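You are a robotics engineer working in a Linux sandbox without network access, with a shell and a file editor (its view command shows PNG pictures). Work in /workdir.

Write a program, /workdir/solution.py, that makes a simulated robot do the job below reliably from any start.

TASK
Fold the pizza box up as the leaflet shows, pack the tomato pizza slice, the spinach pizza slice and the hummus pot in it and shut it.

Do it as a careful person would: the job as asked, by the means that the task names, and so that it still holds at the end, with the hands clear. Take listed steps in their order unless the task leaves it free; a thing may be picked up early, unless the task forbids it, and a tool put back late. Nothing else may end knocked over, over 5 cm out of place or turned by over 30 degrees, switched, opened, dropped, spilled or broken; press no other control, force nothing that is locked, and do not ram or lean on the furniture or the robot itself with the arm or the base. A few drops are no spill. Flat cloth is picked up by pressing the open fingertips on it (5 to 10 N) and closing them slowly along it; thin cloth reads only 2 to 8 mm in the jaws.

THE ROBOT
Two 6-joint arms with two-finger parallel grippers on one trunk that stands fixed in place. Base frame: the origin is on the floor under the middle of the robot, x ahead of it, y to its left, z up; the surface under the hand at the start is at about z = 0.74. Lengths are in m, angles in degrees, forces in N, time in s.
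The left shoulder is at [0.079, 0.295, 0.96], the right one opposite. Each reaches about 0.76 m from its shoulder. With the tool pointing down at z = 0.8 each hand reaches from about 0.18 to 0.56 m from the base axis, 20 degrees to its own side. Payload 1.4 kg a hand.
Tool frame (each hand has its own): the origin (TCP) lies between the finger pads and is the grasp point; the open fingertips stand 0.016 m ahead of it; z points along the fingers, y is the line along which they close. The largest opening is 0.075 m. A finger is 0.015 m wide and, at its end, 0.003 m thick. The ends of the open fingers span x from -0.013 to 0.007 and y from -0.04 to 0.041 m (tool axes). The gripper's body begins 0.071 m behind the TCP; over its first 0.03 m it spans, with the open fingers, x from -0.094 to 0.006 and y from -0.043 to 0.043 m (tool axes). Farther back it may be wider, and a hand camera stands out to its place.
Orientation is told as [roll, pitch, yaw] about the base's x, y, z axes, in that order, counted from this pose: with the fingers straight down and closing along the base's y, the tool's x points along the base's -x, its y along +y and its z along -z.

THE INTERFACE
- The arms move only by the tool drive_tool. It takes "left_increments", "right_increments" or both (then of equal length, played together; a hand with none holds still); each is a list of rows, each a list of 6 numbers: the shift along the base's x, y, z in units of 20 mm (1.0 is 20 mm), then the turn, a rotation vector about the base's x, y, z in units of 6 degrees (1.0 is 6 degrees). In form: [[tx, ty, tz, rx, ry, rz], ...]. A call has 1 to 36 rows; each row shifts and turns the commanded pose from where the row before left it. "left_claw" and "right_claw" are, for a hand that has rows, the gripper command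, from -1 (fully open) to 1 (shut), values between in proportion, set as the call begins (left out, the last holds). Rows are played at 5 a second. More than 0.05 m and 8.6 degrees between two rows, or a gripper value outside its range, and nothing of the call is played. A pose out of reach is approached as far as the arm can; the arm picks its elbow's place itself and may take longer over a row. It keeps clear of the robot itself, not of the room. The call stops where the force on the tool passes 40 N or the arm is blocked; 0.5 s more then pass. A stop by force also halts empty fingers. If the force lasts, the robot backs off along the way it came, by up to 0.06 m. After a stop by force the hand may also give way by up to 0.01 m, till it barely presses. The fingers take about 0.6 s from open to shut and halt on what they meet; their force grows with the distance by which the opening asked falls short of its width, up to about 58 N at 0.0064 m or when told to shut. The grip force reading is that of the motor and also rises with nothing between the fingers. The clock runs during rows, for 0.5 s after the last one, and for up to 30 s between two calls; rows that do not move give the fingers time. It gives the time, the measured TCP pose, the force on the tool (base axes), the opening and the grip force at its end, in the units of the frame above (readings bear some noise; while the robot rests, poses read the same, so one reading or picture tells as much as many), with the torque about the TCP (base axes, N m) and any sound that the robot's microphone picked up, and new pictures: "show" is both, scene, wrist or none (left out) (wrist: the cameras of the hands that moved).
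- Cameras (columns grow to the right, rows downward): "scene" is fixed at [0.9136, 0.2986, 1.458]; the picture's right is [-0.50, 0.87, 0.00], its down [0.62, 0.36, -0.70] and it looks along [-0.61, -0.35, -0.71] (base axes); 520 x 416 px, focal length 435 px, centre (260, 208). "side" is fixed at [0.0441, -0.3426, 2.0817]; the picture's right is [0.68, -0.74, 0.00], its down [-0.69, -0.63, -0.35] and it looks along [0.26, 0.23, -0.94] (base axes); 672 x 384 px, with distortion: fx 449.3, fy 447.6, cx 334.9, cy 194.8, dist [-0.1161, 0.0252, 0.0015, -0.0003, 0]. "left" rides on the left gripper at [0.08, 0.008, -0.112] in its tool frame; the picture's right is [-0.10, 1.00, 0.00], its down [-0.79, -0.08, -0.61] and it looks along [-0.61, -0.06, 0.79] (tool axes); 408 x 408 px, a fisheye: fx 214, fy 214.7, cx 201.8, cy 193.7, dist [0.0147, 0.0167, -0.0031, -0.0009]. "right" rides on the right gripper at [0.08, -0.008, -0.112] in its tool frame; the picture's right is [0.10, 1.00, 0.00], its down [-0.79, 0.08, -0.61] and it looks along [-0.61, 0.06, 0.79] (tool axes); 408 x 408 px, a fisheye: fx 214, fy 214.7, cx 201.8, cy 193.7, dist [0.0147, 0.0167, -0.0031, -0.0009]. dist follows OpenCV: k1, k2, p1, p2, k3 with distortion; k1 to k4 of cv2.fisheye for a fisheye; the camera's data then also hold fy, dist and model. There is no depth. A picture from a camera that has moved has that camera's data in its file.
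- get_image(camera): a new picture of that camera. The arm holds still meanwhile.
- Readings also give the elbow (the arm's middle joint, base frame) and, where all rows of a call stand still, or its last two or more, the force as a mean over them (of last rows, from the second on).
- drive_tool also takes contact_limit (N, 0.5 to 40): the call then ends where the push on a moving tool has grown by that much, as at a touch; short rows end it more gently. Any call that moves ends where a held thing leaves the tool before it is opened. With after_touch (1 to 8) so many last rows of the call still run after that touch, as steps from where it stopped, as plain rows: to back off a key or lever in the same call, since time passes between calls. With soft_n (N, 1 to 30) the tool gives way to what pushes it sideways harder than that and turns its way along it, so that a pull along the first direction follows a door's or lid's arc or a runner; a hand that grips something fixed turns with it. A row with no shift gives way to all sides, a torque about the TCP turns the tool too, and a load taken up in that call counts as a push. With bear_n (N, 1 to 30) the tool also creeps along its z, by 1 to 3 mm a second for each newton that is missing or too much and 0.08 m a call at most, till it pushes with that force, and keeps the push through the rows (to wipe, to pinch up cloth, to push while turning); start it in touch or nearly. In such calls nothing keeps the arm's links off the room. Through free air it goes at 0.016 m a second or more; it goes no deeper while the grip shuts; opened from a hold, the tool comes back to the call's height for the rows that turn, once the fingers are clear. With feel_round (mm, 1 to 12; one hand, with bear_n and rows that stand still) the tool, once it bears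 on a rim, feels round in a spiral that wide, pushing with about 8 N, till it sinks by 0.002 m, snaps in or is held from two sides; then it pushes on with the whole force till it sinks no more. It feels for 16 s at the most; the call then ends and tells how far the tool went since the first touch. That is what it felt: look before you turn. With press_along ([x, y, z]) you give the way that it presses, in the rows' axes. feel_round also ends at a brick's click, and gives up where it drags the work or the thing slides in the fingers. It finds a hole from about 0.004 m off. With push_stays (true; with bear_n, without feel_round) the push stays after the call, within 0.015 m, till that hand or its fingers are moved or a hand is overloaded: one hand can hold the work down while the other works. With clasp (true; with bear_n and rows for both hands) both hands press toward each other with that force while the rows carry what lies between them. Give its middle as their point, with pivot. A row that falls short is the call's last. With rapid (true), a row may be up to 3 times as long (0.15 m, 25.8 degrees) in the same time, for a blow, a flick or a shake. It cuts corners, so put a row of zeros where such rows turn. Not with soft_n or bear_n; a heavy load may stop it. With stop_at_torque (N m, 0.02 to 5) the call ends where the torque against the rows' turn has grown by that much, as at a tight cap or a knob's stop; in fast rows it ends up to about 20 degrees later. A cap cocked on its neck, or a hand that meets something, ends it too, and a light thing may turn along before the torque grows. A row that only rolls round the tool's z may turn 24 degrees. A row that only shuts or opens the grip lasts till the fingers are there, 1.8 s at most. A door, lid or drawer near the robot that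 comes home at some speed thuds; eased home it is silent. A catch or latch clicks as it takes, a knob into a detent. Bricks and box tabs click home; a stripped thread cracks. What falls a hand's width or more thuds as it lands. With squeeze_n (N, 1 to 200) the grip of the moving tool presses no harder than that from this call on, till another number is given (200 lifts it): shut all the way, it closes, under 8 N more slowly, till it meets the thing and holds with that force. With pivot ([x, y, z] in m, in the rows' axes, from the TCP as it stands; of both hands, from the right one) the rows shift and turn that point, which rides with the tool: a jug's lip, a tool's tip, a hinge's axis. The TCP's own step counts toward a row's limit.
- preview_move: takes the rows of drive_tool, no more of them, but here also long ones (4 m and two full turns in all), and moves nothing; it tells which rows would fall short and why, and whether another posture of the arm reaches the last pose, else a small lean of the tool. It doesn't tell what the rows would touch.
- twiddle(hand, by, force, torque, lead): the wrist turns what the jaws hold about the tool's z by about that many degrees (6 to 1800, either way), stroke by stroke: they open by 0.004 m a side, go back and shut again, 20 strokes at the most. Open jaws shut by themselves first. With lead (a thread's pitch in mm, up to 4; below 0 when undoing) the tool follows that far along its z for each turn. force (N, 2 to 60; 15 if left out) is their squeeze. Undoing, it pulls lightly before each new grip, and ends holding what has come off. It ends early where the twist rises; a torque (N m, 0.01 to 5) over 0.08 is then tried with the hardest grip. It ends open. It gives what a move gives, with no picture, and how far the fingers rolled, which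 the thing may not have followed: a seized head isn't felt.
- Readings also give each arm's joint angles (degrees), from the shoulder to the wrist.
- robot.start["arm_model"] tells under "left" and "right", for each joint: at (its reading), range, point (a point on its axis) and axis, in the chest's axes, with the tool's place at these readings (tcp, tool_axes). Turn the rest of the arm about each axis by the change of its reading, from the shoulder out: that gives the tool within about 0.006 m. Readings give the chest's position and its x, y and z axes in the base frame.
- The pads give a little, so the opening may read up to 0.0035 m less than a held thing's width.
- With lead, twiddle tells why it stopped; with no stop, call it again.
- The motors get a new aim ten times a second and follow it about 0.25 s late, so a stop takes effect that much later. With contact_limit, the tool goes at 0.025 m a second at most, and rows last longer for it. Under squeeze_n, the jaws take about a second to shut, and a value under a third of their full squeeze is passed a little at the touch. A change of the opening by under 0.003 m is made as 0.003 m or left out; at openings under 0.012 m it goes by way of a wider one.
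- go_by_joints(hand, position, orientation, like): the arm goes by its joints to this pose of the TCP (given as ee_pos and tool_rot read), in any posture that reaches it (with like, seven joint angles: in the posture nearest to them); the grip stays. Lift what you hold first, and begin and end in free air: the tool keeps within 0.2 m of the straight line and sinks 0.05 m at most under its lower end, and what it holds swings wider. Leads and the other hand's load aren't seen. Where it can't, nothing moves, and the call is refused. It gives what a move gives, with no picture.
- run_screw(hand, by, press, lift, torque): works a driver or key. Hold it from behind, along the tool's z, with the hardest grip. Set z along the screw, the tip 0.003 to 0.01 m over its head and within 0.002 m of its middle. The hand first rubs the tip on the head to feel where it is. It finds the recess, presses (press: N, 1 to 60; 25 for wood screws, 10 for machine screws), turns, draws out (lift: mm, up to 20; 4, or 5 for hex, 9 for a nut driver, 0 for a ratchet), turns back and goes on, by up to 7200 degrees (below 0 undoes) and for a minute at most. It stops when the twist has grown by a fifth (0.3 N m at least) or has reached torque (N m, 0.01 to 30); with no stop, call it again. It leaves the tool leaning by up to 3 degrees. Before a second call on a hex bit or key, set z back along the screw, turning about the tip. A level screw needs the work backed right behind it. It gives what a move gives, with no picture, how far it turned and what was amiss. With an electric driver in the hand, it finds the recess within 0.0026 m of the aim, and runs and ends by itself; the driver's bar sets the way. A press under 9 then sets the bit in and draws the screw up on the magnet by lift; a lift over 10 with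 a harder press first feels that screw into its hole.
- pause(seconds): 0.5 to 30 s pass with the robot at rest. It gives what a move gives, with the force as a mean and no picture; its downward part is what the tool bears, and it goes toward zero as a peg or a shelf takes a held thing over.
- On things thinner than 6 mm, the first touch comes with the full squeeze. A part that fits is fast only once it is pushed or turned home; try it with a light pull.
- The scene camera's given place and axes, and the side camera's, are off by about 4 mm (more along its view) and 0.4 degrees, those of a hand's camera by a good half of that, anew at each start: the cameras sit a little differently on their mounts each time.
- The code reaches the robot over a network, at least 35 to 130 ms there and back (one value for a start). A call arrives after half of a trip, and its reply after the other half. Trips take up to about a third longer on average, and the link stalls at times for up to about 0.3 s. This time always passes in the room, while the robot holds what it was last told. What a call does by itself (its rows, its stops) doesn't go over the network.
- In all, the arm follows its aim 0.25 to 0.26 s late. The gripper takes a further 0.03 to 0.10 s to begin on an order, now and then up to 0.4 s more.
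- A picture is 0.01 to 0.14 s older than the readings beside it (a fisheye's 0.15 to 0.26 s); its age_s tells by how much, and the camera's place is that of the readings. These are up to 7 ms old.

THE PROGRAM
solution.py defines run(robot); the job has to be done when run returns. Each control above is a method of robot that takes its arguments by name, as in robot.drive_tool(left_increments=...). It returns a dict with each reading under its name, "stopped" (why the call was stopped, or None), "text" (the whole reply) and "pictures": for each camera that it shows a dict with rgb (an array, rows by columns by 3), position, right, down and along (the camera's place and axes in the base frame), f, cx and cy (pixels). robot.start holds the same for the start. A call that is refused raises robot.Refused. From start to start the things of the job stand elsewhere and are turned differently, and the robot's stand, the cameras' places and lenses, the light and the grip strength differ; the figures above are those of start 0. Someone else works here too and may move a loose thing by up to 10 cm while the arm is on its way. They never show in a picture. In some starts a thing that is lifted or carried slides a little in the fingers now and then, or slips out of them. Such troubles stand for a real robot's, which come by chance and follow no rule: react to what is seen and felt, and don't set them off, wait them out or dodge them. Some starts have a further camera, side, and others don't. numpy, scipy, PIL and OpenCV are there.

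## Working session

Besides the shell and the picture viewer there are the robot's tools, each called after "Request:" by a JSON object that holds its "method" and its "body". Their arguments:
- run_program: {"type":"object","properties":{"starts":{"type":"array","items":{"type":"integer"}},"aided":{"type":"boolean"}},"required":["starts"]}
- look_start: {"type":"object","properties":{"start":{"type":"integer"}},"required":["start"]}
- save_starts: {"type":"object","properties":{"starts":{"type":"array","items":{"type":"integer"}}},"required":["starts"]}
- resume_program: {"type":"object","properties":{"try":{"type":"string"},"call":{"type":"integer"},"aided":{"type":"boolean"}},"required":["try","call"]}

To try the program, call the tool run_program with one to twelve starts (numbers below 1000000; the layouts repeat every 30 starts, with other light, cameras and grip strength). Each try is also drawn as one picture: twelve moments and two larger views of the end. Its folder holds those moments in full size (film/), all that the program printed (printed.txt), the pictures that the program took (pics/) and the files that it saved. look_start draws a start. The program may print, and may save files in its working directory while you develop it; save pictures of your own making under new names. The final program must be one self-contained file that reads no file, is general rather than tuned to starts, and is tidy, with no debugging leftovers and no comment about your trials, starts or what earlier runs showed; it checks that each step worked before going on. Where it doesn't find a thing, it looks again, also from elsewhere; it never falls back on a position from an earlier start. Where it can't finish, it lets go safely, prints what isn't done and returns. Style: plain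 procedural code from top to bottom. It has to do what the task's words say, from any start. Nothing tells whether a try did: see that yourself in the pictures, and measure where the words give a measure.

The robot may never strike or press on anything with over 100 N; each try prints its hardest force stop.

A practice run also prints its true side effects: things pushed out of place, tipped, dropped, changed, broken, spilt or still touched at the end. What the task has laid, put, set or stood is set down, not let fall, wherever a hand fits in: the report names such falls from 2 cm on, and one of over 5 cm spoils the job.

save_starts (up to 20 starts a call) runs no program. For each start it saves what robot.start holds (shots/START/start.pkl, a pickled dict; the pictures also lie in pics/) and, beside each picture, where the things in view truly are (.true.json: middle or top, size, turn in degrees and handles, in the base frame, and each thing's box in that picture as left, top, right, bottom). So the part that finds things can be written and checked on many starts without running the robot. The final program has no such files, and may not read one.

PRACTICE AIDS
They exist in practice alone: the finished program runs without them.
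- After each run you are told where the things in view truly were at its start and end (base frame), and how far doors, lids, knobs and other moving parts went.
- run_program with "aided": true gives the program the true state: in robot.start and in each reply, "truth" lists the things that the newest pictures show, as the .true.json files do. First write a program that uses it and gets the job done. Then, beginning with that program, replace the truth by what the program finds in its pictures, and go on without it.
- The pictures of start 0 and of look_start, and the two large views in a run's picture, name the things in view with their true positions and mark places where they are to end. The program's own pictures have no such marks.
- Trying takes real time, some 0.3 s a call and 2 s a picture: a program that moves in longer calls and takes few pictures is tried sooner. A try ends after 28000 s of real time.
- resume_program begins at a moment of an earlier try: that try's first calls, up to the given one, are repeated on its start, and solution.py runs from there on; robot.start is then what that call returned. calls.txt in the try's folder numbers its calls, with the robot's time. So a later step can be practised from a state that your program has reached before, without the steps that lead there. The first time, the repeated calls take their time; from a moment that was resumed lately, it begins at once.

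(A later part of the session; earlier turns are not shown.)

```bash
cd /workdir; cat src/e_place.py; cat src/i_main.py; cat tmp/all.txt
```

```text
from d_see import *


# ---------------------------------------------------------------- holding the box and sliding it to where it can be worked on

TRUNK = 0.187                                          # m: the least x for any part of a hand; more when it bears down
FOLLOWS = 0.8                                          # the share of a drag under the fingertips that the blank goes along


def press_down(hand, u, v, axes, press, jaws=0):
    """Set the fingertips on a flat part of the box and bear down on it."""
    approach(hand, spot((u, v, 95), axes), jaws=jaws, squeeze_n=200)
    look(hand)
    move(hand, spot((u, v, 15), axes))
    settle(hand, spot((u, v, 15), axes), 2)
    move(hand, spot((u, v, 4.5), axes), step=0.004, push=(0, 0, 0))
    follow(hand, [spot((u, v, 4.5), axes)] * 4, (0, 0, -press / 2))
    brace(hand, (0, 0, -press))
    if np.linalg.norm(where(hand) - (u, v, 4)) > 20:
        raise Halted("the hand did not come down on the box")


def brace(hand, force):
    lean_on(hand, wrench(true_pose(hand), TIP, force))


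def let_up(hand, height=100):
    T = true_pose(hand)
    follow(hand, [T] * 4 + [raised(T, 3), raised(T, 8)])
    move(hand, lifted(T, height))


def park(hand, **options):
    goal = over_table(0.3, 0.25 if hand == "left" else -0.28, 0.98, 15)
    if np.linalg.norm(true_pose(hand)[:3, 3] - goal[:3, 3]) > 0.02:
        approach(hand, goal, 225 if world["angles"]["back"] > 20 else 130, **options)


def hand_points(jaws):
    """Points on the outside of a hand, in the tool's frame."""
    side = np.array([(7, jaws / 2 + 3, 16), (7, jaws / 2 + 24, -55), (7, 43, -100), (-94, 43, -100), (-94, 43, -65), (-8, jaws / 2 + 3, 16)])
    face = np.linspace(side[[0, 5]], [(-14, jaws / 2 + 24, -55), (-38, jaws / 2 + 22, -55)], 6)
    camera = [(x, 20, z) for x in (66, 94) for z in (-98, -126)] + [(50, 5, -135), (25, 5, -155)]
    points = np.vstack([*np.linspace(side, np.roll(side, 1, 0), 6, endpoint=False), *face, camera, (-44, 40, -170), (-44, 45, -220)])
    return np.vstack([points, points * [1, -1, 1]]) / 1000


def trunk_gap(points):
    return 1000 * (points[points[:, 2] < 0.88, 0].min(initial=1) - TRUNK)


def clearance(things, points):
    """How many mm these points keep from the other things and from the wall."""
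    return 1000 * min(things.query(points, distance_upper_bound=0.05)[0].min(), 0.05, points[:, 1].min() - world["wall"])


# For each stage: the best place for the box (x, y, heading), a point of it that the table has to bear,
# and the hands' hardest poses there (hand, fingertips, yaw, lean, tilt, jaws).
STATIONS = {
    "start": ((0.38, -0.135, 8), (-104, 0), [
        ("right", (-114, 0, 0), 90, 0, 0, 50), ("right", (-110, 0, 20), 90, 0, -42, 50), ("right", (-117, -35, 5), 90, 28, 0, 75),
        ("left", (0, 60, 3), 0, -35, 12, 0), ("left", (0, 60, 95), 0, -35, 12, 0)]),
    "sides": ((0.38, -0.135, 8), (-60, 50), [
        ("right", (121, 0, 0), -90, 0, 0, 64), ("right", (121, 0, 40), -90, 0, 0, 64),
        ("right", (0, 166, 0), 0, 0, 0, 62), ("right", (0, 166, 40), 0, 0, 0, 62),
        ("right", (118, -35, 5), 90, 28, 0, 75), ("right", (-91, 0, 30), 90, 0, 0, 40), ("left", (-45, 50, 3), 0, -35, 0, 0)]),
    "ears": ((0.38, -0.135, 8), (-50, 0), [
        ("right", (88, 122, 31), -75, 0, 0, 50), ("right", (88, 122, 70), -75, 0, 0, 50), ("right", (100, -122, 70), 90, 0, 0, 50),
        ("right", (-92, -111, 31), -90, 0, 0, 50), ("right", (-100, 111, 31), 90, 0, 0, 50), ("right", (77, 36, 31), 72, 0, 0, 0),
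        ("left", (55, 172, 3), 0, -42, 0, 0)]),
    "front": ((0.38, -0.135, 8), (-45, 80), [
        ("left", (-10, 197, 2), 0, -30, 0, 0), ("left", (-10, 130, 5), 0, 27, 15, 0), ("left", (-10, 104, 35), 0, -40, 15, 75),
        ("left", (-10, 68, 25), 0, 0, 15, 36), ("left", (-10, 78, 100), 0, 0, 15, 36), ("left", (-10, 110, 105), 0, 5, 15, 36),
        ("right", (0, 78, 95), 90, 8, 0, 60), ("right", (-10, -35, 3), 0, 17, 0, 0)]),
    "near wing": ((0.38, -0.05, 6), (-104, -220), [
        ("right", (-105, -220, 18), 90, 0, -42, 42), ("right", (-107, -220, 0), 90, 0, 0, 42), ("right", (-107, -220, 95), 90, 0, 0, 42)]),
    "lid": ((0.38, -0.05, 6), (-75, -220), [
        ("right", (112, -220, 0), 90, 0, 0, 54), ("right", (112, -220, 40), 90, 0, 0, 54),
        ("right", (0, -309, 0), 0, 0, 0, 75), ("right", (-105, -187, 5), 90, 12, 0, 75), ("right", (-54, -304, 80), 0, 15, 30, 66),
        ("right", (-20, -57, 215), 0, -22, 30, 0), ("right", (-20, -210, 160), 0, -52, 30, 0),
        ("left", (0, -58, 3), 0, -20, 0, 0), ("left", (0, -58, 95), 0, -20, 0, 0), ("left", (0, -10, 3), 0, -27, 8, 0)]),
    "pack": ((0.38, -0.05, 6), (-70, 0), [
        ("left", (-21, -38, 5), 0, 0, 21, 55), ("left", (-21, -38, 75), 0, 0, 7, 55), ("left", (55, 16, 5), 0, 0, 23, 60),
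        ("left", (55, 16, 75), 0, 0, 23, 60)]),
    "shut": ((0.38, -0.05, 6), (-70, 0), [
        ("right", (0, -285, 205), 0, 15, 0, 0), ("right", (0, -280, 105), 0, 20, 0, 0), ("right", (0, -138, 90), 0, 45, 0, 75),
        ("right", (0, -38, 48), 0, 10, 0, 75), ("left", (0, 110, 38), 0, -33, 8, 0), ("left", (0, 70, 70), 0, -20, 8, 0)]),
}


def station_cost(stage, box, things, enough):
    """How ill a place for the box suits a stage: too near to things, the wall or the table's edge, or out of reach."""
    _, borne, poses = STATIONS[stage]
    edges, now = box_points(box), box_points(world["box"])
    way = np.vstack([box_points(T) for T in between(world["box"], box, 0.015, 5)])
    short = [3 * (10 - clearance(things, edges)), 4 * (min(6, clearance(things, now)) - clearance(things, way)),
             1000 * (edges[:, 0].max() - world["far limit"]), 12 - 1000 * (apply(box, mm(*borne, 0))[0] - world["near edge"])]
    cost = (np.maximum(0, short) ** 2).sum() / 2
    for hand, point, yaw, lean, tilt, jaws in poses:
        if cost < enough:
            T = spot(point, facing(yaw, lean, tilt), frame=box)
            points = apply(T, hand_points(jaws))
            cost += max(0, 2.5 * (10 - clearance(things, points)), 30 * (point[2] < 4) - trunk_gap(points)) ** 2 / 2
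            cost += min(100, max(0, 4 - joint_room(hand, T)) ** 2 + max(0, STEADY - posture(hand, T)[2]) ** 2 / 20)
    return cost


def room_needed(stage, box):
    """A search tree of the points that the box and the hands take up at a stage."""
    hands = [apply(spot(point, facing(*axes), frame=box), hand_points(jaws)) for _, point, *axes, jaws in STATIONS[stage][2]]
    return cKDTree(np.vstack([box_points(T) for T in between(world["box"], box, 0.015, 5)] + hands))


def choose_station(stage, things):
    """The place for the box that suits a stage best, and its cost; where it stands, unless another is clearly better."""
    best, scale = STATIONS[stage][0], (0.025, 0.035, 7)
    spins = np.arange(-6, 5) * 4.0 if wall_stands() else heading(world["box"]) - best[2]
    steps = np.stack(np.meshgrid(np.arange(-6, 10) * 0.01, np.arange(-12, 10) * 0.0125, spins), -1).reshape(-1, 3)
    chosen = world["box"]
    steps = np.vstack([steps, np.r_[chosen[:2, 3], heading(chosen)] - best])
    costs = ((steps / scale)[:, :2 + wall_stands()] ** 2).sum(1)
    least = 0.8 * costs[-1] + station_cost(stage, chosen, things, np.inf) - 3
    for k in np.argsort(costs):
        if costs[k] < least:
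            x, y, angle = best + steps[k]
            box = pose([x, y, TABLE], turn([0, 0, angle]))
            cost = costs[k] + station_cost(stage, box, things, least - costs[k])
            if cost < least:
                chosen, least = box, cost
    return chosen, least


def wall_stands():
    return world["angles"]["near side"] > 70


def carry_box(goal):
    """Pinch the near side wall and take the box to another place."""
    def at(z):
        return spot((-91.5 - 36 * cosd(world["angles"]["near side"]), 0, z), facing(90))

    approach("right", at(90), jaws=40, squeeze_n=200)
    look("right")
    move("right", at(31), step=0.01)
    settle("right", at(30), 2)
    follow("right", [at(30)] * 5, jaws=0, squeeze_n=40)
    grip = inverse(world["box"]) @ true_pose("right")
    try:
        follow("right", [T @ grip for T in between(world["box"], goal, 0.008, 2.5)])
        settle("right", goal @ grip, 2)
    finally:
        world["box"] = level(true_pose("right") @ inverse(grip))
    stay("right", 3, jaws=40, squeeze_n=200)
    move("right", lifted(true_pose("right"), 110))
    look("right", *world["cameras"], shift=0.008)


def slide_blank(goal):
    """Slide the flat blank along under the fingertips; it follows them only in part, and does not turn."""
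    press_down("right", -20, -25, facing(0, 0, 12), 8)
    T, way = true_pose("right"), (goal - world["box"])[:3, 3]
    follow("right", between(T, pose(way / FOLLOWS) @ T, 0.003), 3.3 * unit(way) @ world["box"][:3, :3] - [0, 0, 8], fade=1)
    world["box"] = level(pose((true_pose("right") - T)[:3, 3] * FOLLOWS) @ world["box"])
    let_up("right", 130)
    look("right", *world["cameras"], shift=0.005 + 0.3 * np.linalg.norm(way))


def place_box(stage):
    for _ in range(5):
        goal, cost = choose_station(stage, obstacles())
        if cost > 40 and make_room(stage, cost):
            continue
        if np.linalg.norm(pose_error(goal, world["box"]) * [1, 1, 1, 0.2, 0.2, 0.2]) < 0.008:
            break
        park("left")
        (carry_box if wall_stands() else slide_blank)(goal)
from h_shut import *


# ---------------------------------------------------------------- the job

def clear_hands():
    """Let go of the box, and take both hands up and away; one that is hindered waits for the other."""
    def ease(hand):
        stay(hand, 4, jaws=opening(hand) + 12 if opening(hand) > 1 else None, squeeze_n=200)

    def withdraw(hand):
        if where(hand)[2] < 150:
            move(hand, true_pose(hand) @ pose([0, 0, -0.04]))
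        park(hand)

    hands = sorted(HANDS, key=lambda hand: -world[hand]["push"][2])
    for action in (ease, withdraw):
        waiting = hands * 3
        while waiting:
            hand = waiting.pop(0)
            try:
                action(hand)
                waiting = [other for other in waiting if other != hand]
            except (Halted, world["robot"].Refused):
                pass


def look_all_round():
    """See how the box stands, from one place after another."""
    for x, y in ((0.3, 0.12), (0.36, 0.04), (0.26, 0.2)):
        move("left", over_table(x, y, 0.98, 15), jaws=WIDEST, step=0.03)
        try:
            look("left", "right", *world["cameras"], shift=0.15)
            return
        except Halted:
            pass
    raise NotDone("the box was lost from sight")


def until_done(step, creases, failure, tries=6):
    """A step works on these creases. It does what is still missing of it, and tells whether it is then seen to be done."""
    for _ in range(tries):
        try:
            if step():
                return
        except Halted:
            clear_hands()
            for name in creases:
                expect(name, world["angles"][name], 50)
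            look_all_round()
    raise NotDone(failure)


def run(robot):
    start_arms(robot)
    try:
        survey()
        until_done(raise_sides, SIDES, "the side walls are not up", 9)
        until_done(fold_ears, EARS, "the ears are not folded in")
        until_done(fold_front, ("front", "top", "inner"), "the front wall is not rolled over and latched")
        until_done(raise_lid_parts, (*WINGS, "flap"), "the lid's wings and flap are not up")
        until_done(stand_back, ("back", "lid", "flap"), "the back wall is not up")
        until_done(pack_next, (), "not all of the food is packed", 12)
        until_done(shut_lid, ("back", "lid", "flap"), "the lid is not shut")
    except (NotDone, Halted, robot.Refused) as trouble:
        print("Not done:", trouble)
    clear_hands()
try:
    survey()
    until_done(raise_sides, SIDES, "sides", 9)
    until_done(fold_ears, EARS, "ears")
    until_done(fold_front, ("front", "top", "inner"), "front")
    until_done(raise_lid_parts, (*WINGS, "flap"), "lid parts")
    until_done(stand_back, ("back", "lid", "flap"), "back")
    until_done(pack_next, (), "pack", 12)
    print(food_truth())
    until_done(shut_lid, ("back", "lid", "flap"), "lid")
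    print("ALL DONE", food_truth())
except NotDone as e:
    print("NOT DONE", e)
clear_hands()
```

```bash
cd /workdir; cat src/d_see.py
```

```text
from c_arm import *


# ---------------------------------------------------------------- looking

JOINT_DOUBT = np.array([0.3, 0.5, 0.5, 0.8, 0.8, 0.8])     # degrees by which a joint's offset may change between looks
LOOKOUTS = ((0.28, 0.15, 8, 0), (0.36, 0.33, 20, -10), (0.47, 0.12, 28, -10), (0.36, 0.0, 10, -10), (0.52, 0.0, 35, -25))
CELLS = np.stack(np.meshgrid(np.arange(0.15, 0.8, 0.01), np.arange(0.06, 0.5, 0.01), TABLE + np.arange(0.005, 0.1, 0.015), indexing="ij"), -1)


def view_of(camera, picture, doubt=1.0):
    if camera in HANDS:
        T, J = forward(camera, true_joints(camera))
        J = J * np.repeat([np.pi / 180, 1], 3)[:, None] * JOINT_DOUBT * doubt
        covariance = J @ J.T + np.diag(np.repeat([0.001, 0.1], 3)) ** 2
        view = make_view(picture, T @ world[camera]["mount"], T[:3, 3], covariance, world["near edge"])
        return dict(view, camera=camera, joints=true_joints(camera))
    T = world["cameras"].get(camera, camera_pose(picture))
    spread = [0.001, 0.06] if camera in world["cameras"] else [0.004, 0.35]
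    return dict(make_view(picture, T, T[:3, 3], np.diag(np.repeat(spread, 3)) ** 2, world["near edge"]), camera=camera)


def take_view(camera, doubt=1.0):
    return view_of(camera, world["robot"].get_image(camera=camera)["pictures"][camera], doubt)


def adopt(view):
    """Keep what a fit has shown about a camera's place."""
    if view["camera"] in HANDS:
        correct(view["camera"], view["pose"] @ inverse(world[view["camera"]]["mount"]), view["joints"])
    else:
        world["cameras"].setdefault(view["camera"], view["pose"])


def level(T):
    return pose([*T[:2, 3], TABLE], turn([0, 0, heading(T)]))


def heading(T):
    return np.degrees(np.arctan2(T[1, 0], T[0, 0]))


def expect(name, angle, doubt):
    """Note the angle that a crease should have now, for the next look to check."""
    world["angles"][name], world["doubts"][name], world["play"][name] = float(angle), doubt, 2.0


def track(**angles):
    """Note the angles that the hands hold these creases at, so nearly that the next look only has to adjust them."""
    for name, angle in angles.items():
        world["angles"][name], world["play"][name] = float(angle), 1.5 if name == "back" else 4.0
        world["doubts"].pop(name, None)


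def front_bend():
    """How far the inner wall is turned over against the front wall."""
    return world["angles"]["top"] + world["angles"]["inner"]


def best_angles(views, box, angles, name):
    """Try all angles of a crease that is in doubt; those of the front and back walls go together with the bend above."""
    def rated(tries, index, reach):
        surprise = np.array([sum((one[key] - world["angles"][key]) ** 2 for key in one) for one in tries]) / world["doubts"][name] ** 2
        return scan_angles(views, box, [{**angles, **one} for one in tries], index, reach) - np.minimum(4, surprise / 2)

    def refined(one):
        spread = {**dict.fromkeys(HINGES, 0.1), **dict.fromkeys(one, 6.0)}
        found = fit_box([dict(view) for view in views], box, {**angles, **one}, [1e-4] * 3 + [0.01] * 3, spread, (8, 6, 4, 2))[1]
        return {key: found[key] for key in one}

    behind = [ear for ear in HINGES if ear.endswith(name + " ear")]
    index = EDGES[edges_moved_by([name, *behind]) & ~edges_moved_by({"flap"} & set(world["doubts"]) - {name})]
    if name not in ("front", "back"):
        ears = [key for key in world["doubts"] if PANELS[key][0] == name and " ear" in key]
        steps = np.arange(-60 if " ear" in name else 0, np.clip(world["angles"][name] + 1.4 * world["doubts"][name], 100, 150), 2.0)
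        tries = [{name: angle, **dict.fromkeys(ears, bend)} for bend in (0, -10, -20, -32)[:4 if ears else 1] for angle in steps]
        return tries[np.argmax(np.convolve(np.pad(rated(tries, index, 1.5), 1, "edge"), [1, 2, 1], "valid"))]
    best = []
    for walls in np.arange(0, 108, 3.0).reshape(-1, 4):
        tries = [{"front": wall, "top": bend / 2, "inner": bend / 2} if name == "front" else {"back": wall, "lid": bend / 2}
                 for wall in walls[walls < 97] for bend in np.arange(0, 196, 6.0) if name == "back" or bend < front_bend() + 100]
        best.append(refined(tries[np.argmax(rated(tries, index[::2], 3.0))]))
    return best[np.argmax(rated(best, index, 1.5))]


def fit_state(views, box, shift):
    """The box's pose and angles that fit the views best, and the share of its edges that are found with them."""
    def trial(start):
        copies = [dict(view) for view in views]
        return share_found(copies, *fit_box(copies, start, angles, box_spread, world["play"], (14, 9, 6, 4, 3), sure)[:2], sure)

    angles, doubts = dict(world["angles"]), world["doubts"]
    box_spread = [shift, shift, 0.0002, 0.1, 0.1, shift * 300]
    sure = EDGES[~edges_moved_by(doubts)]
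    if shift > 0.007:
        box = max([box] + [pose(0.016 * way) @ box for way in RING[::4]], key=lambda start: trial(start) + 0.02 * (start is box))
    box, angles, _ = fit_box(views, box, angles, box_spread, world["play"], (14, 9, 6, 4), sure)
    scanned = [name for name in HINGES if name in doubts and name not in ("top", "inner")]
    for name in scanned * min(len(scanned), 2):
        angles.update(best_angles(views, box, angles, name))
    play = {**world["play"], **dict.fromkeys(doubts, 6.0)}
    box, angles, _ = fit_box(views, box, angles, box_spread, play, (4, 3, 2))
    for step in (mm(0, -7, -3), mm(0, 7, 3))[:2 * (front_bend() > 150)]:     # one edge of the rolled wall's top may be taken for the other
        others = [dict(view, pose=pose(box[:3, :3] @ step * (view["camera"] in HANDS)) @ view["pose"]) for view in views]
        other = fit_box(others, box, angles, box_spread, play, (9, 6, 4, 2))[:2]
        if share_found(others, *other) > share_found(views, box, angles) + 0.005:
            views[:], (box, angles) = others, other
    return box, angles, max(share_found(some, box, angles) for some in (views, [view for view in views if view["camera"] in HANDS]))


def share_found(views, box, angles, index=EDGES):
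    found, due = edge_support(views, box, angles, index)
    return found.sum() / (due.sum() + 10)


def registered(view, box):
    """The view with its camera's pose sought afresh, if that rides on a hand, for a box at this place."""
    if view["camera"] not in HANDS:
        return dict(view, pose=view["given"])
    angles, sure = world["angles"], EDGES[~edges_moved_by(world["doubts"])]
    seen = search_box([dict(view, pose=view["given"])], box, angles, 0.06, 8)
    tries = [dict(view, pose=T @ view["given"]) for T in (np.eye(4), box @ inverse(seen))]
    for one in tries:
        fit_box([one], box, angles, [1e-4] * 3 + [0.01] * 3, world["play"], (14, 9, 6, 4, 3), sure)
    return max(tries, key=lambda one: share_found([one], box, angles, sure))


def look(*cameras, shift=0.002):
    """Take pictures and bring up to date where the box and the hands are; search if the box is not where it was."""
    views = [take_view(camera) for camera in cameras]
    box, angles, share = fit_state(views, world["box"], shift)
    if share < 0.56:
        others = [dict(view, pose=view["given"]) for view in views]
        others += [take_view(camera) for camera in world["cameras"] if camera not in cameras]
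        found = search_box(others, world["box"], world["angles"], 0.14, 30)
        again = fit_state(others, found, 0.01)
        if min(share_found([view], *again[:2]) for view in others[:len(views)]) < 0.5:
            others = [registered(view, again[0]) for view in others]
            again = fit_state(others, again[0], 0.005)
        if again[2] > share:
            views, (box, angles, share) = others, again
    world["share"] = share
    if share < 0.4:
        raise Halted("the box was not seen")
    moved = np.linalg.norm(box[:2, 3] - world["box"][:2, 3])
    world.update(box=level(box), angles=angles, doubts={})
    for view in views:
        adopt(view)
    if moved > 0.03 + shift:
        raise Halted("the box has been moved")
    return views


def calibrate_mount(hand, reply):
    """Measure a hand camera's place from a picture of its open fingers, and keep the clearest result."""
    arm, picture = world[hand], reply["pictures"][hand]
    given = inverse(read_pose(reply, hand)) @ camera_pose(picture)
    mount, share = fit_mount(picture, given, 1 if hand == "right" else -1)
    if share > arm.get("mount share", -1):
        arm["mount"], arm["mount share"] = mount if share > 0.5 else given, share


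def over_table(x, y, z, tilt=0, yaw=0):
    return pose([x, y, z], turn([0, 0, yaw]) @ facing(tilt=tilt))


def find_blank():
    """Find the flat blank with all cameras, and with it where each camera truly is. Gives the views."""
    for x, y, enough in ((0.29, 0.0, 0.6), (0.25, 0.12, 0.55), (0.33, -0.06, 0.5)):
        move("right", over_table(x, -0.27 - y / 2, 0.98, 10), jaws=WIDEST, step=0.035)
        move("left", over_table(x, 0.16 + y, 0.98, 10), jaws=WIDEST, step=0.035)
        world["cameras"] = {}
        views = [take_view(camera) for camera in world["robot"].start["pictures"] if camera not in HANDS]
        find_near_edge(views)
        box = search_box(views, pose([0.44, -0.12, TABLE]), world["angles"], 0.28, 180)
        x, y = np.clip(box[:2, 3], (0.36, -0.14), (0.45, 0))
        move("right", over_table(x - 0.08, y - 0.19, 0.95, 10), step=0.035)
        move("left", over_table(x - 0.08, y + 0.08, 0.95, 10), step=0.035)
        for hand in HANDS:
            reply = dict(world["reply"], **world["robot"].get_image(camera=hand))
            calibrate_mount(hand, reply)
            views.append(registered(view_of(hand, reply["pictures"][hand], 3.0), box))
        box = fit_state(views, box, 0.02)[0]
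        print("shares", np.array([share_found([view], box, world["angles"]) for view in views]).round(2).tolist(), world["near edge"], (box[:2, 3] * 1000).round(0), heading(box))
        if min(share_found([view], box, world["angles"]) for view in views[-2:]) > enough:
            world["box"] = level(box)
            for view in views:
                adopt(view)
            return views
    raise NotDone("the box's blank was not found")


def table_end(views, axis, places, across):
    """Where along x or y, among these places, the pale table begins."""
    points = np.full((len(places), len(across), 3), TABLE)
    points[..., axis], points[..., 1 - axis] = places[:, None], across
    step, score = np.eye(3)[axis] * 0.008, 0
    for view in views:
        pale = 1 - ramp(view["brown"], 0.15, 0.3)
        score = score + (seen_at(view, pale * view["free"], points + step) * seen_at(view, 1 - pale, points - step)).mean(1)
    score = np.convolve(score, [1, 2, 3, 2, 1], "same") / 9
    return places[score.argmax()] if score.max() > 0.25 else places[0]


def find_near_edge(views):
    world["near edge"] = table_end(views, 0, np.arange(0.08, 0.45, 0.002), np.arange(-0.45, 0.3, 0.01))
    for view in views:
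        view["table"] = world["near edge"]


def box_points(box):
    """Points along the edges of the box as it is folded now, if it stood at this place."""
    panels = placed_panels(box, world["angles"])[EDGE_PANEL[::2]]
    return np.einsum("nij,nj->ni", panels[:, :3, :3], EDGE_POINT[::2]) + panels[:, :3, 3]


def food_rim(name, T, margin=0.0):
    """Points round the top and the bottom of a piece."""
    size = FOOD_SIZE[name]
    corners = np.sign(RING[3::6]) * (size / 2 + margin)
    rim = RING * (size[0] / 2 + margin) if name == POT else np.linspace(corners, np.roll(corners, 1, 0), 20).reshape(-1, 3)
    return apply(T, np.vstack([rim, rim - [0, 0, size[2]]]))


def carve(view, margin=0.012):
    """Strike out of the map of other things all cells round which, by a margin, a view shows only the table, the box or the food."""
    shapes = [apply(T, np.c_[outline, np.zeros(len(outline))])
              for T, (_, _, _, outline) in zip(placed_panels(world["box"], world["angles"]), PANELS.values())]
    known = np.zeros(view["brown"].shape, np.uint8)
    for shape in shapes + [food_rim(name, T, 0.008) for name, T in world["food"].items()]:
        rim = np.linspace(shape, np.roll(shape, 1, 0), 6).reshape(-1, 3)
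        pixels = project(view["picture"], apply(inverse(view["pose"]), rim))
        cv2.fillConvexPoly(known, cv2.convexHull(pixels.round().astype(np.int32)), 1)
    clear = view["free"] * np.maximum(cv2.dilate(known, np.ones((5, 5), np.uint8)), view["brown"] < 0.27)
    room = cv2.distanceTransform(clear.astype(np.uint8), cv2.DIST_L2, 3) / view["picture"]["f"]
    world["taken"] &= seen_at(view, room, CELLS) * np.linalg.norm(CELLS - view["pose"][:3, 3], axis=-1) < margin


def other_things():
    """Points on what stands on the table beside the box and the food."""
    taken = world["taken"]
    standing = cv2.morphologyEx(taken[..., :2].all(2).astype(np.uint8), cv2.MORPH_OPEN, np.ones((3, 3), np.uint8))
    cells = CELLS[taken & (cv2.distanceTransform(1 - standing, cv2.DIST_L2, 3) < 2.5)[..., None]]
    return np.vstack([cells, cells + [0, 0, 0.01], [0, 0, 0]])


def obstacles(without=None):
    """A search tree of points on the things on the table: all but the box, or all but one piece of food."""
    points = [other_things()]
    points += [food_rim(name, T, margin) for name, T in world["food"].items() if name != without for margin in (0, -0.012)]
    if without:
        points += [box_points(world["box"])] + [food_rim(name, world["box"] @ T) for name, T in world["packed"].items()]
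    return cKDTree(np.vstack(points))


def in_box(T):
    return (np.abs(apply(inverse(world["box"]), T[:3, 3])[:2]) < (0.091, 0.081)).all()


def off_the_card(places):
    """Which of these places lie beside the box, or on its floor between the walls."""
    hull = ConvexHull(box_points(world["box"])[:, :2]).equations
    within = (np.abs(apply(inverse(world["box"]), places)[:, :2]) < (0.072, 0.06)).all(1) & (world["angles"]["back"] > 20)
    return (places[:, :2] @ hull[:, :2].T + hull[:, 2] > 0).any(1) | within


def find_food(name, views, near=pose([0.5, 0.12, TABLE]), reach=0.34):
    """Search the table, or the neighbourhood of a place, for a piece of food. Gives how clearly it showed, or 0."""
    T = level(near) @ pose([0, 0, FOOD_SIZE[name][2] + CARD * (reach < 0.2 and in_box(near))])
    T, score = search_food(views, name, T, reach, 180 if reach > 0.05 else 15, off_the_card)
    if score < 0.55:
        return 0.0
    world["food"][name] = T
    return score


def survey():
    """Find the blank, the food, the table's ends and what else stands on it."""
    world.update(angles=dict.fromkeys(HINGES, 0.0), play=dict.fromkeys(HINGES, 0.2), doubts={}, food={}, packed={}, attempts=[], box=np.eye(4))
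    world.update({"near edge": 0.0, "idle drags": 0})
    for hand in HANDS:
        calibrate_mount(hand, world["robot"].start)
    views = find_blank()
    for x, y, tilt, yaw in LOOKOUTS[:3]:
        find_near_edge(views)
        move("left", over_table(x, y, 0.98, tilt, yaw), step=0.035)
        try:
            views += look("left")[:1]
        except Halted:
            views.append(take_view("left"))
    for name in FOOD_SIZE:
        find_food(name, [view for view in views if view["camera"] != "right"])
    world["wall"] = table_end(views, 1, np.arange(-0.8, -0.3, 0.002), world["near edge"] + np.arange(0.02, 0.35, 0.01))
    world["far limit"] = box_points(world["box"])[:, 0].max() + 0.03
    world["taken"] = CELLS[..., 0] > world["near edge"] + 0.015
    for view in views:
        if view["camera"] == "left":
            carve(view, 0.007)
```

```bash
cd /workdir; cat src/c_arm.py
```

```text
from b_track import *


# ---------------------------------------------------------------- the arms

HANDS = ("left", "right")
OTHER = dict(zip(HANDS, HANDS[::-1]))
JOINTS = [0, 1, 3, 4, 5, 6]
STIFFNESS = np.array([80.0, 80, 80, 10, 10, 10])       # N m per radian
FLEX = np.array([0.03, 0.035, 0.065, 0.065, 0.1, 0])   # the share of a joint's give that its reading misses
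MOST_LEAD = 15.0                                       # degrees by which a joint's command may lead
MOST_GAP = (0.106, 0.135)                              # m at the tool, under a weak and a strong push; more counts as blocked
STRETCHED, BENT, STEADY = 24.0, 42.0, 60.0             # degrees: the straightest elbow to reach, to grasp and not to tremble
TIP = (0, 0, 16)                                       # mm: between the fingertips, in the tool's frame
WIDEST = 75.0                                          # mm
TABLE = 0.74
SHORTFALL = re.compile(r"out of reach.*\(row (\d+): (.*); short by ([\d.]+) m and ([\d.]+) degrees")

world = {}                                             # the robot, its last reply and all that is known of the scene


class Halted(Exception):
    """A move ended against something, or what the hand worked on was not as it should be."""


class NotDone(Exception):
    """A step could not be finished."""


def start_arms(robot):
    reply = robot.start
    world.update(robot=robot, reply=reply, heard="")
    for hand in HANDS:
        model = reply["arm_model"][hand]
        chest = pose(reply["chest position"], np.array(reply["chest axes"]).T)
        u, _, vt = np.linalg.svd(chest[:3, :3] @ np.array(model["tool_axes"]).T)
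        world[hand] = {
            "points": apply(chest, np.array(model["point"])[JOINTS]),
            "axes": np.array([unit(chest[:3, :3] @ model["axis"][k]) for k in JOINTS]),
            "at": np.array(model["at"])[JOINTS], "range": np.array(model["range"])[JOINTS],
            "tool": pose(apply(chest, model["tcp"]), u @ vt),
            "command": read_pose(reply, hand), "adrift": False,
            "offset": np.zeros(6),                     # true joint angles less those read
            "lag": np.array([[0.33, 1.05, 0.45, 0.55, 0.75, 0.45],           # command less reading, turning up
                             [-0.37, -1.25, -0.85, -0.47, -0.8, -0.6]]),      # and turning down
            "push": np.zeros(6),                       # force and torque that the tool is asked to exert
        }
        world[hand]["range"][2, 0] = STRETCHED


def forward(hand, joints):
    """The tool's pose at these joint angles, and its Jacobian."""
    arm = world[hand]
    T, points, axes = np.eye(4), [], []
    for point, axis, angle in zip(arm["points"], arm["axes"], joints - arm["at"]):
        points.append(apply(T, point))
        axes.append(T[:3, :3] @ axis)
        T = T @ about(point, axis * angle)
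    T = T @ arm["tool"]
    return T, np.hstack([np.cross(axes, T[:3, 3] - points), axes]).T


def pose_error(goal, T):
    return np.r_[goal[:3, 3] - T[:3, 3], cv2.Rodrigues(goal[:3, :3] @ T[:3, :3].T)[0].ravel()]


def solve(hand, goal, joints):
    """Joint angles for a tool pose, from a guess near by, and whether they meet it."""
    for _ in range(25):
        T, J = forward(hand, joints)
        error = pose_error(goal, T)
        if np.abs(error).max() < 2e-5:
            return joints, True
        step = np.degrees(np.linalg.solve(J.T @ J + 1e-6 * np.eye(6), J.T @ error))
        joints = joints + step / max(1.0, np.abs(step).max() / 25)
    return joints, False


def reach_for(hand, goal, joints):
    """Joint angles for the next pose of a path; at the end of its reach, the tool leans rather than falls short."""
    limits = world[hand]["range"] + world[hand]["offset"][:, None] + [2, -2]
    found, met = solve(hand, goal, joints)
    if met and np.array_equal(found, np.clip(found, *limits.T)):
        return found
    weight = np.repeat([1, 0.04], 3)
    for _ in range(8):
        T, J = forward(hand, joints)
        error = pose_error(goal, T) * weight
        bounds = np.radians(limits.T - joints)
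        joints = joints + 0.7 * np.degrees(lsq_linear(J * weight[:, None], error, bounds, "bvls").x)
    if np.linalg.norm(error) > 0.015:
        raise Halted("a pose is out of reach")
    return joints


def posture(hand, goal):
    """The joint readings at a pose; far out of range where it can't be reached."""
    arm = world[hand]
    way = goal[:3, 3] - arm["points"][0]
    heading = np.degrees(np.arctan2(way[1], way[0])) * np.sign(arm["axes"][0][2])
    joints, met = solve(hand, goal, np.array([heading, 45.0, 90, 45, 90, 0]))
    return (joints - arm["offset"] + 180) % 360 - 180 if met else arm["range"][:, 0] - 90


def joint_room(hand, goal, elbow=STRETCHED):
    """By how many degrees the joints stay within their ranges at a pose; below zero where it is out of reach."""
    joints, limits = posture(hand, goal), world[hand]["range"]
    return min(*(joints - limits[:, 0]), *(limits[:, 1] - joints), joints[2] - elbow)


def read_joints(hand):
    reply = world["reply"]
    return solve(hand, read_pose(reply, hand), np.array(reply[hand + "_joint angles"])[JOINTS])[0]


def give(hand, joints, push):
    """How far each joint's command has to lead for the tool to push with this force and torque."""
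    J = forward(hand, joints)[1]
    lead = J.T @ push / STIFFNESS
    gap = np.linalg.norm(J[:3] @ lead) + 1e-9
    most = np.interp(np.linalg.norm(push[:3]) * min(1, MOST_GAP[1] / gap), (20, 24), MOST_GAP)
    return np.degrees(lead) / max(1.0, np.degrees(np.abs(lead).max()) / MOST_LEAD, gap / most)


def lag(hand, way=0):
    """By how much the command has to lead for each joint to turn up (1), turn down (-1) or rest (0)."""
    up, down = world[hand]["lag"]
    return (up + down + way * (up - down)) / 2


def true_joints(hand):
    joints = read_joints(hand) + world[hand]["offset"]
    return joints - FLEX * give(hand, joints, world[hand]["push"])


def true_pose(hand):
    return forward(hand, true_joints(hand))[0]


def correct(hand, T, joints):
    """Learn the joints' offsets from where the tool is found to be at these angles."""
    world[hand]["offset"] = world[hand]["offset"] + solve(hand, T, joints)[0] - joints


def opening(hand):
    return world["reply"][hand + "_opening"] * 1000


def wrench(T, at, force):
    """Force and torque about the TCP, for a force in the box's axes at a point of the tool (mm), and a torque if given."""
    load = (np.r_[force, 0, 0, 0][:6].reshape(2, 3) @ world["box"][:3, :3].T).ravel()
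    return load + np.r_[0, 0, 0, np.cross(T[:3, :3] @ mm(*at), load[:3])]


def between(a, b, step, turn_step=4.0):
    """Poses from after a up to b, evenly spaced."""
    shift, spin = b[:3, 3] - a[:3, 3], turn_vector(b[:3, :3] @ a[:3, :3].T)
    count = int(max(1, np.ceil(np.linalg.norm(shift) / step), np.ceil(np.linalg.norm(spin) / turn_step)))
    return [pose(a[:3, 3] + shift * k / count, turn(spin * k / count) @ a[:3, :3]) for k in range(1, count + 1)]


def command_pose(hand, joints):
    limits = world[hand]["range"]
    return forward(hand, np.clip(joints, limits[:, 0] + 1.5, limits[:, 1] - 1.5))[0]


def commands_for(hand, path, pushes):
    """Commands that make the soft, rubbing joints follow a path of true poses and exert the given pushes."""
    arm = world[hand]
    joints = [true_joints(hand)]
    for goal in path:
        joints.append(reach_for(hand, goal, joints[-1]))
    joints = np.array(joints)
    loads = [(1 + FLEX) * give(hand, q, push) for q, push in zip(joints, [arm["push"]] + pushes)]
    steps = np.diff(joints, axis=0)
    aims, lead = [], np.zeros(6)
    for k in range(len(steps)):
        ahead = steps[k:k + 3].sum(0) if k + 1 < len(steps) else steps[max(0, k - 2):].sum(0)
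        lead = np.where(np.abs(ahead) > 0.06, np.sign(ahead), lead * 0.7)
        if k == 0:
            aims.append(joints[0] + lag(hand, 0.8 * lead) + loads[0])
        aims.append(joints[k + 1] + lag(hand, lead) + loads[k + 1])
    arm["push"] = pushes[-1]
    return [command_pose(hand, q - arm["offset"]) for q in aims], joints


def fell_short(hand, reply, poses):
    """After a row that the arm could not reach, note what is commanded now. Gives the poses left, moved off what was in the way."""
    row, reason, far, angle = SHORTFALL.search(reply["text"]).groups()
    a, b = poses[int(row) - 1:int(row) + 1]
    step = pose_error(b, a)
    sizes = np.array([np.linalg.norm(step[:3]) * 1000, np.degrees(np.linalg.norm(step[3:]))])
    share = np.clip(1 - sizes @ [float(far) * 1000, float(angle)] / (sizes @ sizes + 1e-9), 0, 1)
    world[hand].update(command=pose(a[:3, 3] + share * step[:3], turn(share * np.degrees(step[3:])) @ a[:3, :3]), adrift=True)
    if "other arm" in reason:
        away = unit((true_pose(hand) - true_pose(OTHER[hand]))[:3, 3] * [1, 1, 0])
    else:
        away = np.array([1.0, 0, 0]) if "body" in reason else unit(world[hand]["points"][1] - b[:3, 3])
    return [pose(0.005 * away) @ T for T in poses[int(row):]]


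def play(hand, poses, jaws=None, **options):
    """Send commanded poses to a hand. Gives whether all were played; a push that is only held up is no reason to halt."""
    arm, shortfalls = world[hand], 0
    bearing = arm["push"].any() or np.linalg.norm(arm["command"][:3, 3] - world["reply"][hand + "_ee_pos"]) > 0.03
    if jaws is not None:
        options[hand + "_claw"] = float(np.clip(1 - 2 * jaws / WIDEST, -1, 1))
    while poses:
        path = [arm["command"]]
        for goal in poses:
            path += between(path[-1], goal, 0.045, 8.0)
        steps = [pose_error(b, a) for a, b in zip(path, path[1:37])]
        options[hand + "_increments"] = [np.r_[step[:3] / 0.02, np.degrees(step[3:]) / 6].round(5).tolist() for step in steps]
        arm["command"], poses = path[len(steps)], path[37:]
        reply = world["reply"] = world["robot"].drive_tool(**options)
        world["heard"] += " ".join(line for line in reply["text"].split("\n") if line.startswith("heard"))
        if reply["stopped"]:
            pushes = {one: world[one]["push"] for one in HANDS}
            for one in HANDS:
                world[one].update(command=read_pose(reply, one), push=np.zeros(6), adrift=True)
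            if pushes[OTHER[hand]].any():
                lean_on(OTHER[hand], pushes[OTHER[hand]])
            if "left the tool" in reply["stopped"] or "blocked" in reply["stopped"] and bearing:
                return False
            raise Halted(reply["stopped"])
        if SHORTFALL.search(reply["text"]):
            poses, shortfalls = fell_short(hand, reply, path), shortfalls + 1
            if shortfalls > 6:
                raise Halted("a pose was out of reach")
    return True


def restart_command(hand):
    """Make the commanded pose known again after the arm has stopped or fallen short of it."""
    reply = world["reply"]
    with suppress(world["robot"].Refused):
        world["reply"] = world["robot"].go_by_joints(hand=hand, position=reply[hand + "_ee_pos"], orientation=reply[hand + "_tool_rot"],
                                                     like=reply[hand + "_joint angles"])
        world[hand].update(command=read_pose(reply, hand), push=np.zeros(6), adrift=False)


def lean_on(hand, push):
    """Exert a force and torque from where the tool stands."""
    arm = world[hand]
    for _ in range(3):
        joints, arm["push"] = true_joints(hand), push
        if play(hand, [command_pose(hand, joints - arm["offset"] + lag(hand) + (1 + FLEX) * give(hand, joints, push))] * 2):
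            return
    raise Halted("a push could not be kept up")


def follow(hand, path, push=(0, 0, 0), at=TIP, jaws=None, rest=1, fade=4, **options):
    """Take the tool along true poses, one a row, while its push (N, box axes) goes over to the given ones."""
    arm = world[hand]
    forces = np.broadcast_to(np.asarray(push, float), (len(path), np.shape(push)[-1]))
    for _ in range(4):
        shares = np.minimum(1, np.arange(1, len(path) + 1) / min(len(path), fade))
        pushes = [arm["push"] * (1 - share) + share * wrench(T, at, force) for T, force, share in zip(path, forces, shares)]
        commands, joints = commands_for(hand, path, pushes)
        if play(hand, commands + commands[-1:] * rest, jaws, **options):
            return joints
        here = true_pose(hand)
        nearest = np.argmin([np.linalg.norm(pose_error(T, here) * [1, 1, 1, 0.1, 0.1, 0.1]) for T in path])
        left = np.minimum(np.arange(nearest, max(len(path), nearest + 3)), len(path) - 1)
        path, forces = [path[k] for k in left], forces[left]
    raise Halted("the move was cut short again and again")


def stay(hand, rows, push=(0, 0, 0), **options):
    follow(hand, [true_pose(hand)] * rows, push, **options)


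def move(hand, *goals, step=0.02, **options):
    """Go through free air by way of these poses, easing in at the end, and learn how far the joints lag."""
    arm, path = world[hand], [true_pose(hand)]
    for goal in goals:
        if len(path) == 1 or np.abs(pose_error(goal, path[-1])).max() > 1e-4:
            path += between(path[-1], goal, step, 5.0)
    last = pose_error(path[-1], path[-2])
    ending = [pose(path[-1][:3, 3] - last[:3] * f, turn(-np.degrees(last[3:]) * f) @ path[-1][:3, :3]) for f in (0.45, 0.15, 0)]
    joints = follow(hand, path[1:-1] + ending, **options)
    if len(joints) > 4 and joints[-4:, 2].min() > BENT + 12 and "push" not in options and not arm["adrift"]:
        reached = read_joints(hand)
        lead, last = solve(hand, arm["command"], reached)[0] - reached, joints[-1] - joints[-4]
        for j in np.where((np.abs(last) > 0.4) & (np.abs(last) < 5))[0]:
            way = int(last[j] < 0)
            if abs(lead[j] - arm["lag"][way, j]) < 1.0:
                arm["lag"][way, j] += 0.3 * np.clip(lead[j] - arm["lag"][way, j], -0.5, 0.5)


def settle(hand, goal, within=1.2):
    """Nudge the tool till it is within so many mm of its goal; a joint that has hardly any way to go is left alone."""
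    arm = world[hand]
    weight = np.array([1000, 1000, 700, 60, 60, 40.0])
    for _ in range(5):
        joints = read_joints(hand)
        T, J = forward(hand, joints + arm["offset"])
        error = pose_error(goal, T) * weight
        if np.linalg.norm(error[:3]) < within and np.linalg.norm(error[3:]) < 1.5:
            break
        used = np.ones(6, bool)
        while True:
            step = np.zeros(6)
            step[used] = np.degrees(np.linalg.lstsq(J[:, used] * weight[:, None], error, rcond=0.002)[0])
            size = np.where(used, np.abs(step), np.inf)
            if size.min() > 0.2 or used.sum() == 2:
                break
            used[size.argmin()] = False
        aims = [joints + f * step + lag(hand, g * np.sign(step)) for f, g in ((0, 0.6), (0.6, 0.9), (1, 0.95))]
        play(hand, [command_pose(hand, q) for q in aims])
    else:
        arm["adrift"] |= np.linalg.norm(error[:3]) > 4


def steer(hand, path, pushes, at=TIP, extra=(0, 0, 0), gain=0.5, **options):
    """Follow a short stretch in touch with the work. Gives the push to add on the next one, to make up what it fell short."""
    pushes = np.array(pushes, float)
    pushes[..., :3] += extra
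    follow(hand, path, pushes, at, **options)
    T, J = forward(hand, true_joints(hand))
    J = J[:3] + np.cross(J[3:].T, T[:3, :3] @ mm(*at)).T
    short = apply(path[-1], mm(*at)) - apply(T, mm(*at))
    more = np.clip(gain * np.linalg.solve(J @ (J / STIFFNESS).T, short) @ world["box"][:3, :3], -1.5, 1.5)
    world[hand]["push"] = world[hand]["push"] + wrench(T, at, more)
    return extra + more


# Poses over the box are given in mm in its frame.

def facing(yaw=0, lean=0, tilt=0):
    """The tool's axes: turned by yaw, its fingertips tilted away from the robot and then leant toward the front wall."""
    return turn([lean, 0, 0]) @ turn([0, -tilt, 0]) @ tool_matrix(0, 0, yaw)


def spot(point, axes, at=TIP, frame=None):
    """The tool's pose that has a point of it at a place over the box, or in another frame."""
    return (world["box"] if frame is None else frame) @ pose(mm(*point) - axes @ mm(*at), axes)


def where(hand, at=TIP):
    return apply(inverse(world["box"]) @ true_pose(hand), mm(*at)) * 1000


def raised(T, height):
    return pose(mm(0, 0, height)) @ T


def lifted(T, height):
    """The pose, raised if need be till the fingertips are so many mm over the table."""
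    return raised(T, max(0, height - (apply(T, mm(*TIP))[2] - TABLE) * 1000))


def approach(hand, goal, height=105, **options):
    """Go to a pose by way of a safe height; the hand takes a half turn by way of its middle position."""
    way = [lifted(true_pose(hand), height), lifted(goal, height), goal]
    if world[hand]["adrift"]:
        move(hand, way[0])
        restart_command(hand)
    if way[0][:3, 0] @ goal[:3, 0] < cosd(150):
        way.insert(1, pose((way[0] + way[1])[:3, 3] / 2 - mm(40, 0, 0), facing()))
    move(hand, *way, step=0.03, **options)


def stretches(way, rows):
    """The rows of numbers that lead evenly from each line of a table to the next."""
    way = np.array(way, float)
    return [np.linspace(a, b, rows + 1)[1:] for a, b in zip(way, way[1:])]
```

```bash
cd /workdir; ls runs | grep -E '^12[12]_' | tr '\n' ' '; f=$(ls -d runs/121_start* | head -1); for fn in leeway way_in carve draw_in choose_grip; do awk "/^def $fn\(/{p=1;print;next} /^def |^[A-Z]/{p=0} p" $f/solution.py; done; awk '/^def survey\(/{p=1;print;next} /^def |^[A-Z#]/{p=0} p' $f/solution.py | tail -6
```

```text
121_start46 121_start49 121_start50 121_start65 121_start66 121_start67 121_start71 121_start72 121_start73 121_start78 121_start83 121_start89 122_start43 122_start48 122_start54 122_start66 122_start67 122_start73 122_start83 122_start96 def leeway(hand, T, jaws, things, elbow=BENT):
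    """How much room a pose leaves: mm from other things, the table and the trunk, and degrees in the joints, also a little higher."""
    points, body = apply(T, hand_points(jaws)), hand_points(jaws)[:, 2] < -0.04
    room = min(clearance(things, points) - 4, 1000 * (points[body, 2].min() - TABLE) - 8, trunk_gap(points))
    for height in (0, 60):
        room = room if room < 0 else min(room, joint_room(hand, raised(T, height), elbow) - 3)
    return room


def way_in(name, things):
    """The first stretch of the shortest clear way over the table to where a piece can be picked up, or None."""
    T = world["food"][name]
    steps = np.array(list(product(range(-30, 7), range(-12, 25), [0])))
    shifts, start = steps * 0.0125, np.abs(steps).sum(1).argmin()
    places = T[:3, 3] + shifts
    room = things.query(food_rim(name, T)[::2] + shifts[:, None], distance_upper_bound=0.03)[0].min(1) * 1000
    free = (room > min(4, room[start] - 1)) & (places[:, 0] > min(world["near edge"] + 0.05, T[0, 3] - 0.001))
    toll = np.where(free, 4 - 3 * ramp(room, 3, 20), 1e6)
    links = cKDTree(shifts).sparse_distance_matrix(cKDTree(shifts), 0.029).multiply(toll)
    costs, previous = dijkstra(links, indices=start, return_predecessors=True)
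    ends = (costs < 2) & (costs > 0) & (steps % 2 == 0).all(1) & (np.linalg.norm(places - world["left"]["points"][1], axis=1) < 0.68)
    for k in sorted(np.where(ends)[0], key=lambda k: costs[k]):
        if choose_grip(name, pose(shifts[k]) @ T, things)[0] > 5:
            most = 0.08 if name == POT else 0.055
            while np.linalg.norm(shifts[previous[k]]) > 0.8 * most:
                k = previous[k]
            return shifts[k] * min(1, most / np.linalg.norm(shifts[k]))
    return None


def carve(view):
    """Strike out of the map of other things all cells round which a view shows only the table, the box or the food."""
    shapes = [apply(T, np.c_[outline, np.zeros(len(outline))])
              for T, (_, _, _, outline) in zip(placed_panels(world["box"], world["angles"]), PANELS.values())]
    known = np.zeros(view["brown"].shape, np.uint8)
    for shape in shapes + [food_rim(name, T, 0.008) for name, T in world["food"].items()]:
        rim = np.linspace(shape, np.roll(shape, 1, 0), 6).reshape(-1, 3)
        pixels = project(view["picture"], apply(inverse(view["pose"]), rim))
        cv2.fillConvexPoly(known, cv2.convexHull(pixels.round().astype(np.int32)), 1)
    clear = view["free"] * np.maximum(cv2.dilate(known, np.ones((5, 5), np.uint8)), view["brown"] < 0.27)
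    room = cv2.distanceTransform(clear.astype(np.uint8), cv2.DIST_L2, 3) / view["picture"]["f"]
    world["taken"] &= seen_at(view, room, CELLS) * np.linalg.norm(CELLS - view["pose"][:3, 3], axis=-1) < 0.005


def draw_in(name):
    """Slide a piece, under the lightly pressing fingertips, toward where it can be picked up."""
    things, follows = obstacles(name), 0.94
    press = 4 if name == POT else min(3.8, 2.6 + 0.4 * world["idle drags"])
    way = way_in(name, things)
    way = (0.02 * unit((HOME - world["food"][name][:3, 3]) * [1, 1, 0]) if way is None else way) / follows
    hand, along, axes = choose_touch(name, way, things)
    park(OTHER[hand])
    approach(hand, touching(name, along, axes, 60), 105 if hand == "left" else 200, jaws=0, squeeze_n=200)
    if see_food(name, hand):
        start = world["food"][name][:3, 3]
        move(hand, touching(name, along, axes, 14))
        settle(hand, touching(name, along, axes, 14), 3)
        if -9 < touch_down(hand, touching(name, along, axes), press) < 12:
            T, push = true_pose(hand), press * (0.5 * unit(way) @ world["box"][:3, :3] - [0, 0, 1])
            for shares in stretches(np.linspace(0, 1, int(np.linalg.norm(way) / 0.012) + 2), 4):
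                risen = (true_pose(hand) - T)[2, 3] * 1000
                if risen > -5:
                    follow(hand, [raised(pose(share * way) @ T, risen) for share in shares], push, fade=1, rest=0)
                    print(f"  tip {(true_pose(hand) - T)[:3, 3] * 1000} J3 {read_joints(hand)[2]:.0f}")
                    DEV['peek'] and peek(hand, 'drag')
            world["food"][name] = pose((true_pose(hand) - T)[:3, 3] * [follows, follows, 0]) @ world["food"][name]
        print(f"dragged {way * 1000} tip {apply(true_pose(hand), mm(7, 0, 16)) * 1000} true {DEV['things'].get(name, {}).get('centre')}")
        let_up(hand, 80)
        see_food(name, hand)
        world["idle drags"] = (world["idle drags"] + 1) * ((world["food"][name][:3, 3] - start) @ way < 0.3 * way @ way)
    park("right")


def choose_grip(name, T, things):
    """The best way to take a piece that lies so, and to set it into the box: its leeway, frame and tilt."""
    place = world["box"] @ pose(mm(*PLACES[name], 2.6)) if world["angles"]["back"] > 20 else pose(HOME)
    tilts = [tilt for tilt in ((23, 27, 31) if name == POT else range(0, 36, 7))
             if leeway("left", holding(place, tilt), 0, NOTHING, STRETCHED) > 0]
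    frames = [foot(name, T, spin) for spin in range(0, 360, 15 if name == POT else 180)]
    if in_box(T):
        frames, things = [foot_like(name, world["box"])], NOTHING
    grips = [(leeway("left", holding(frame, tilt), width(name) + 18, things), frame, tilt) for frame in frames for tilt in tilts]
    return max(grips, key=lambda grip: grip[0] if grip[0] < 0 else 20 + min(grip[0], 14) - abs(grip[2] - 10) / 5, default=(-90, T, 0))


    for view in views:
        if view["camera"] in HANDS:
            carve(view)
    return views
```

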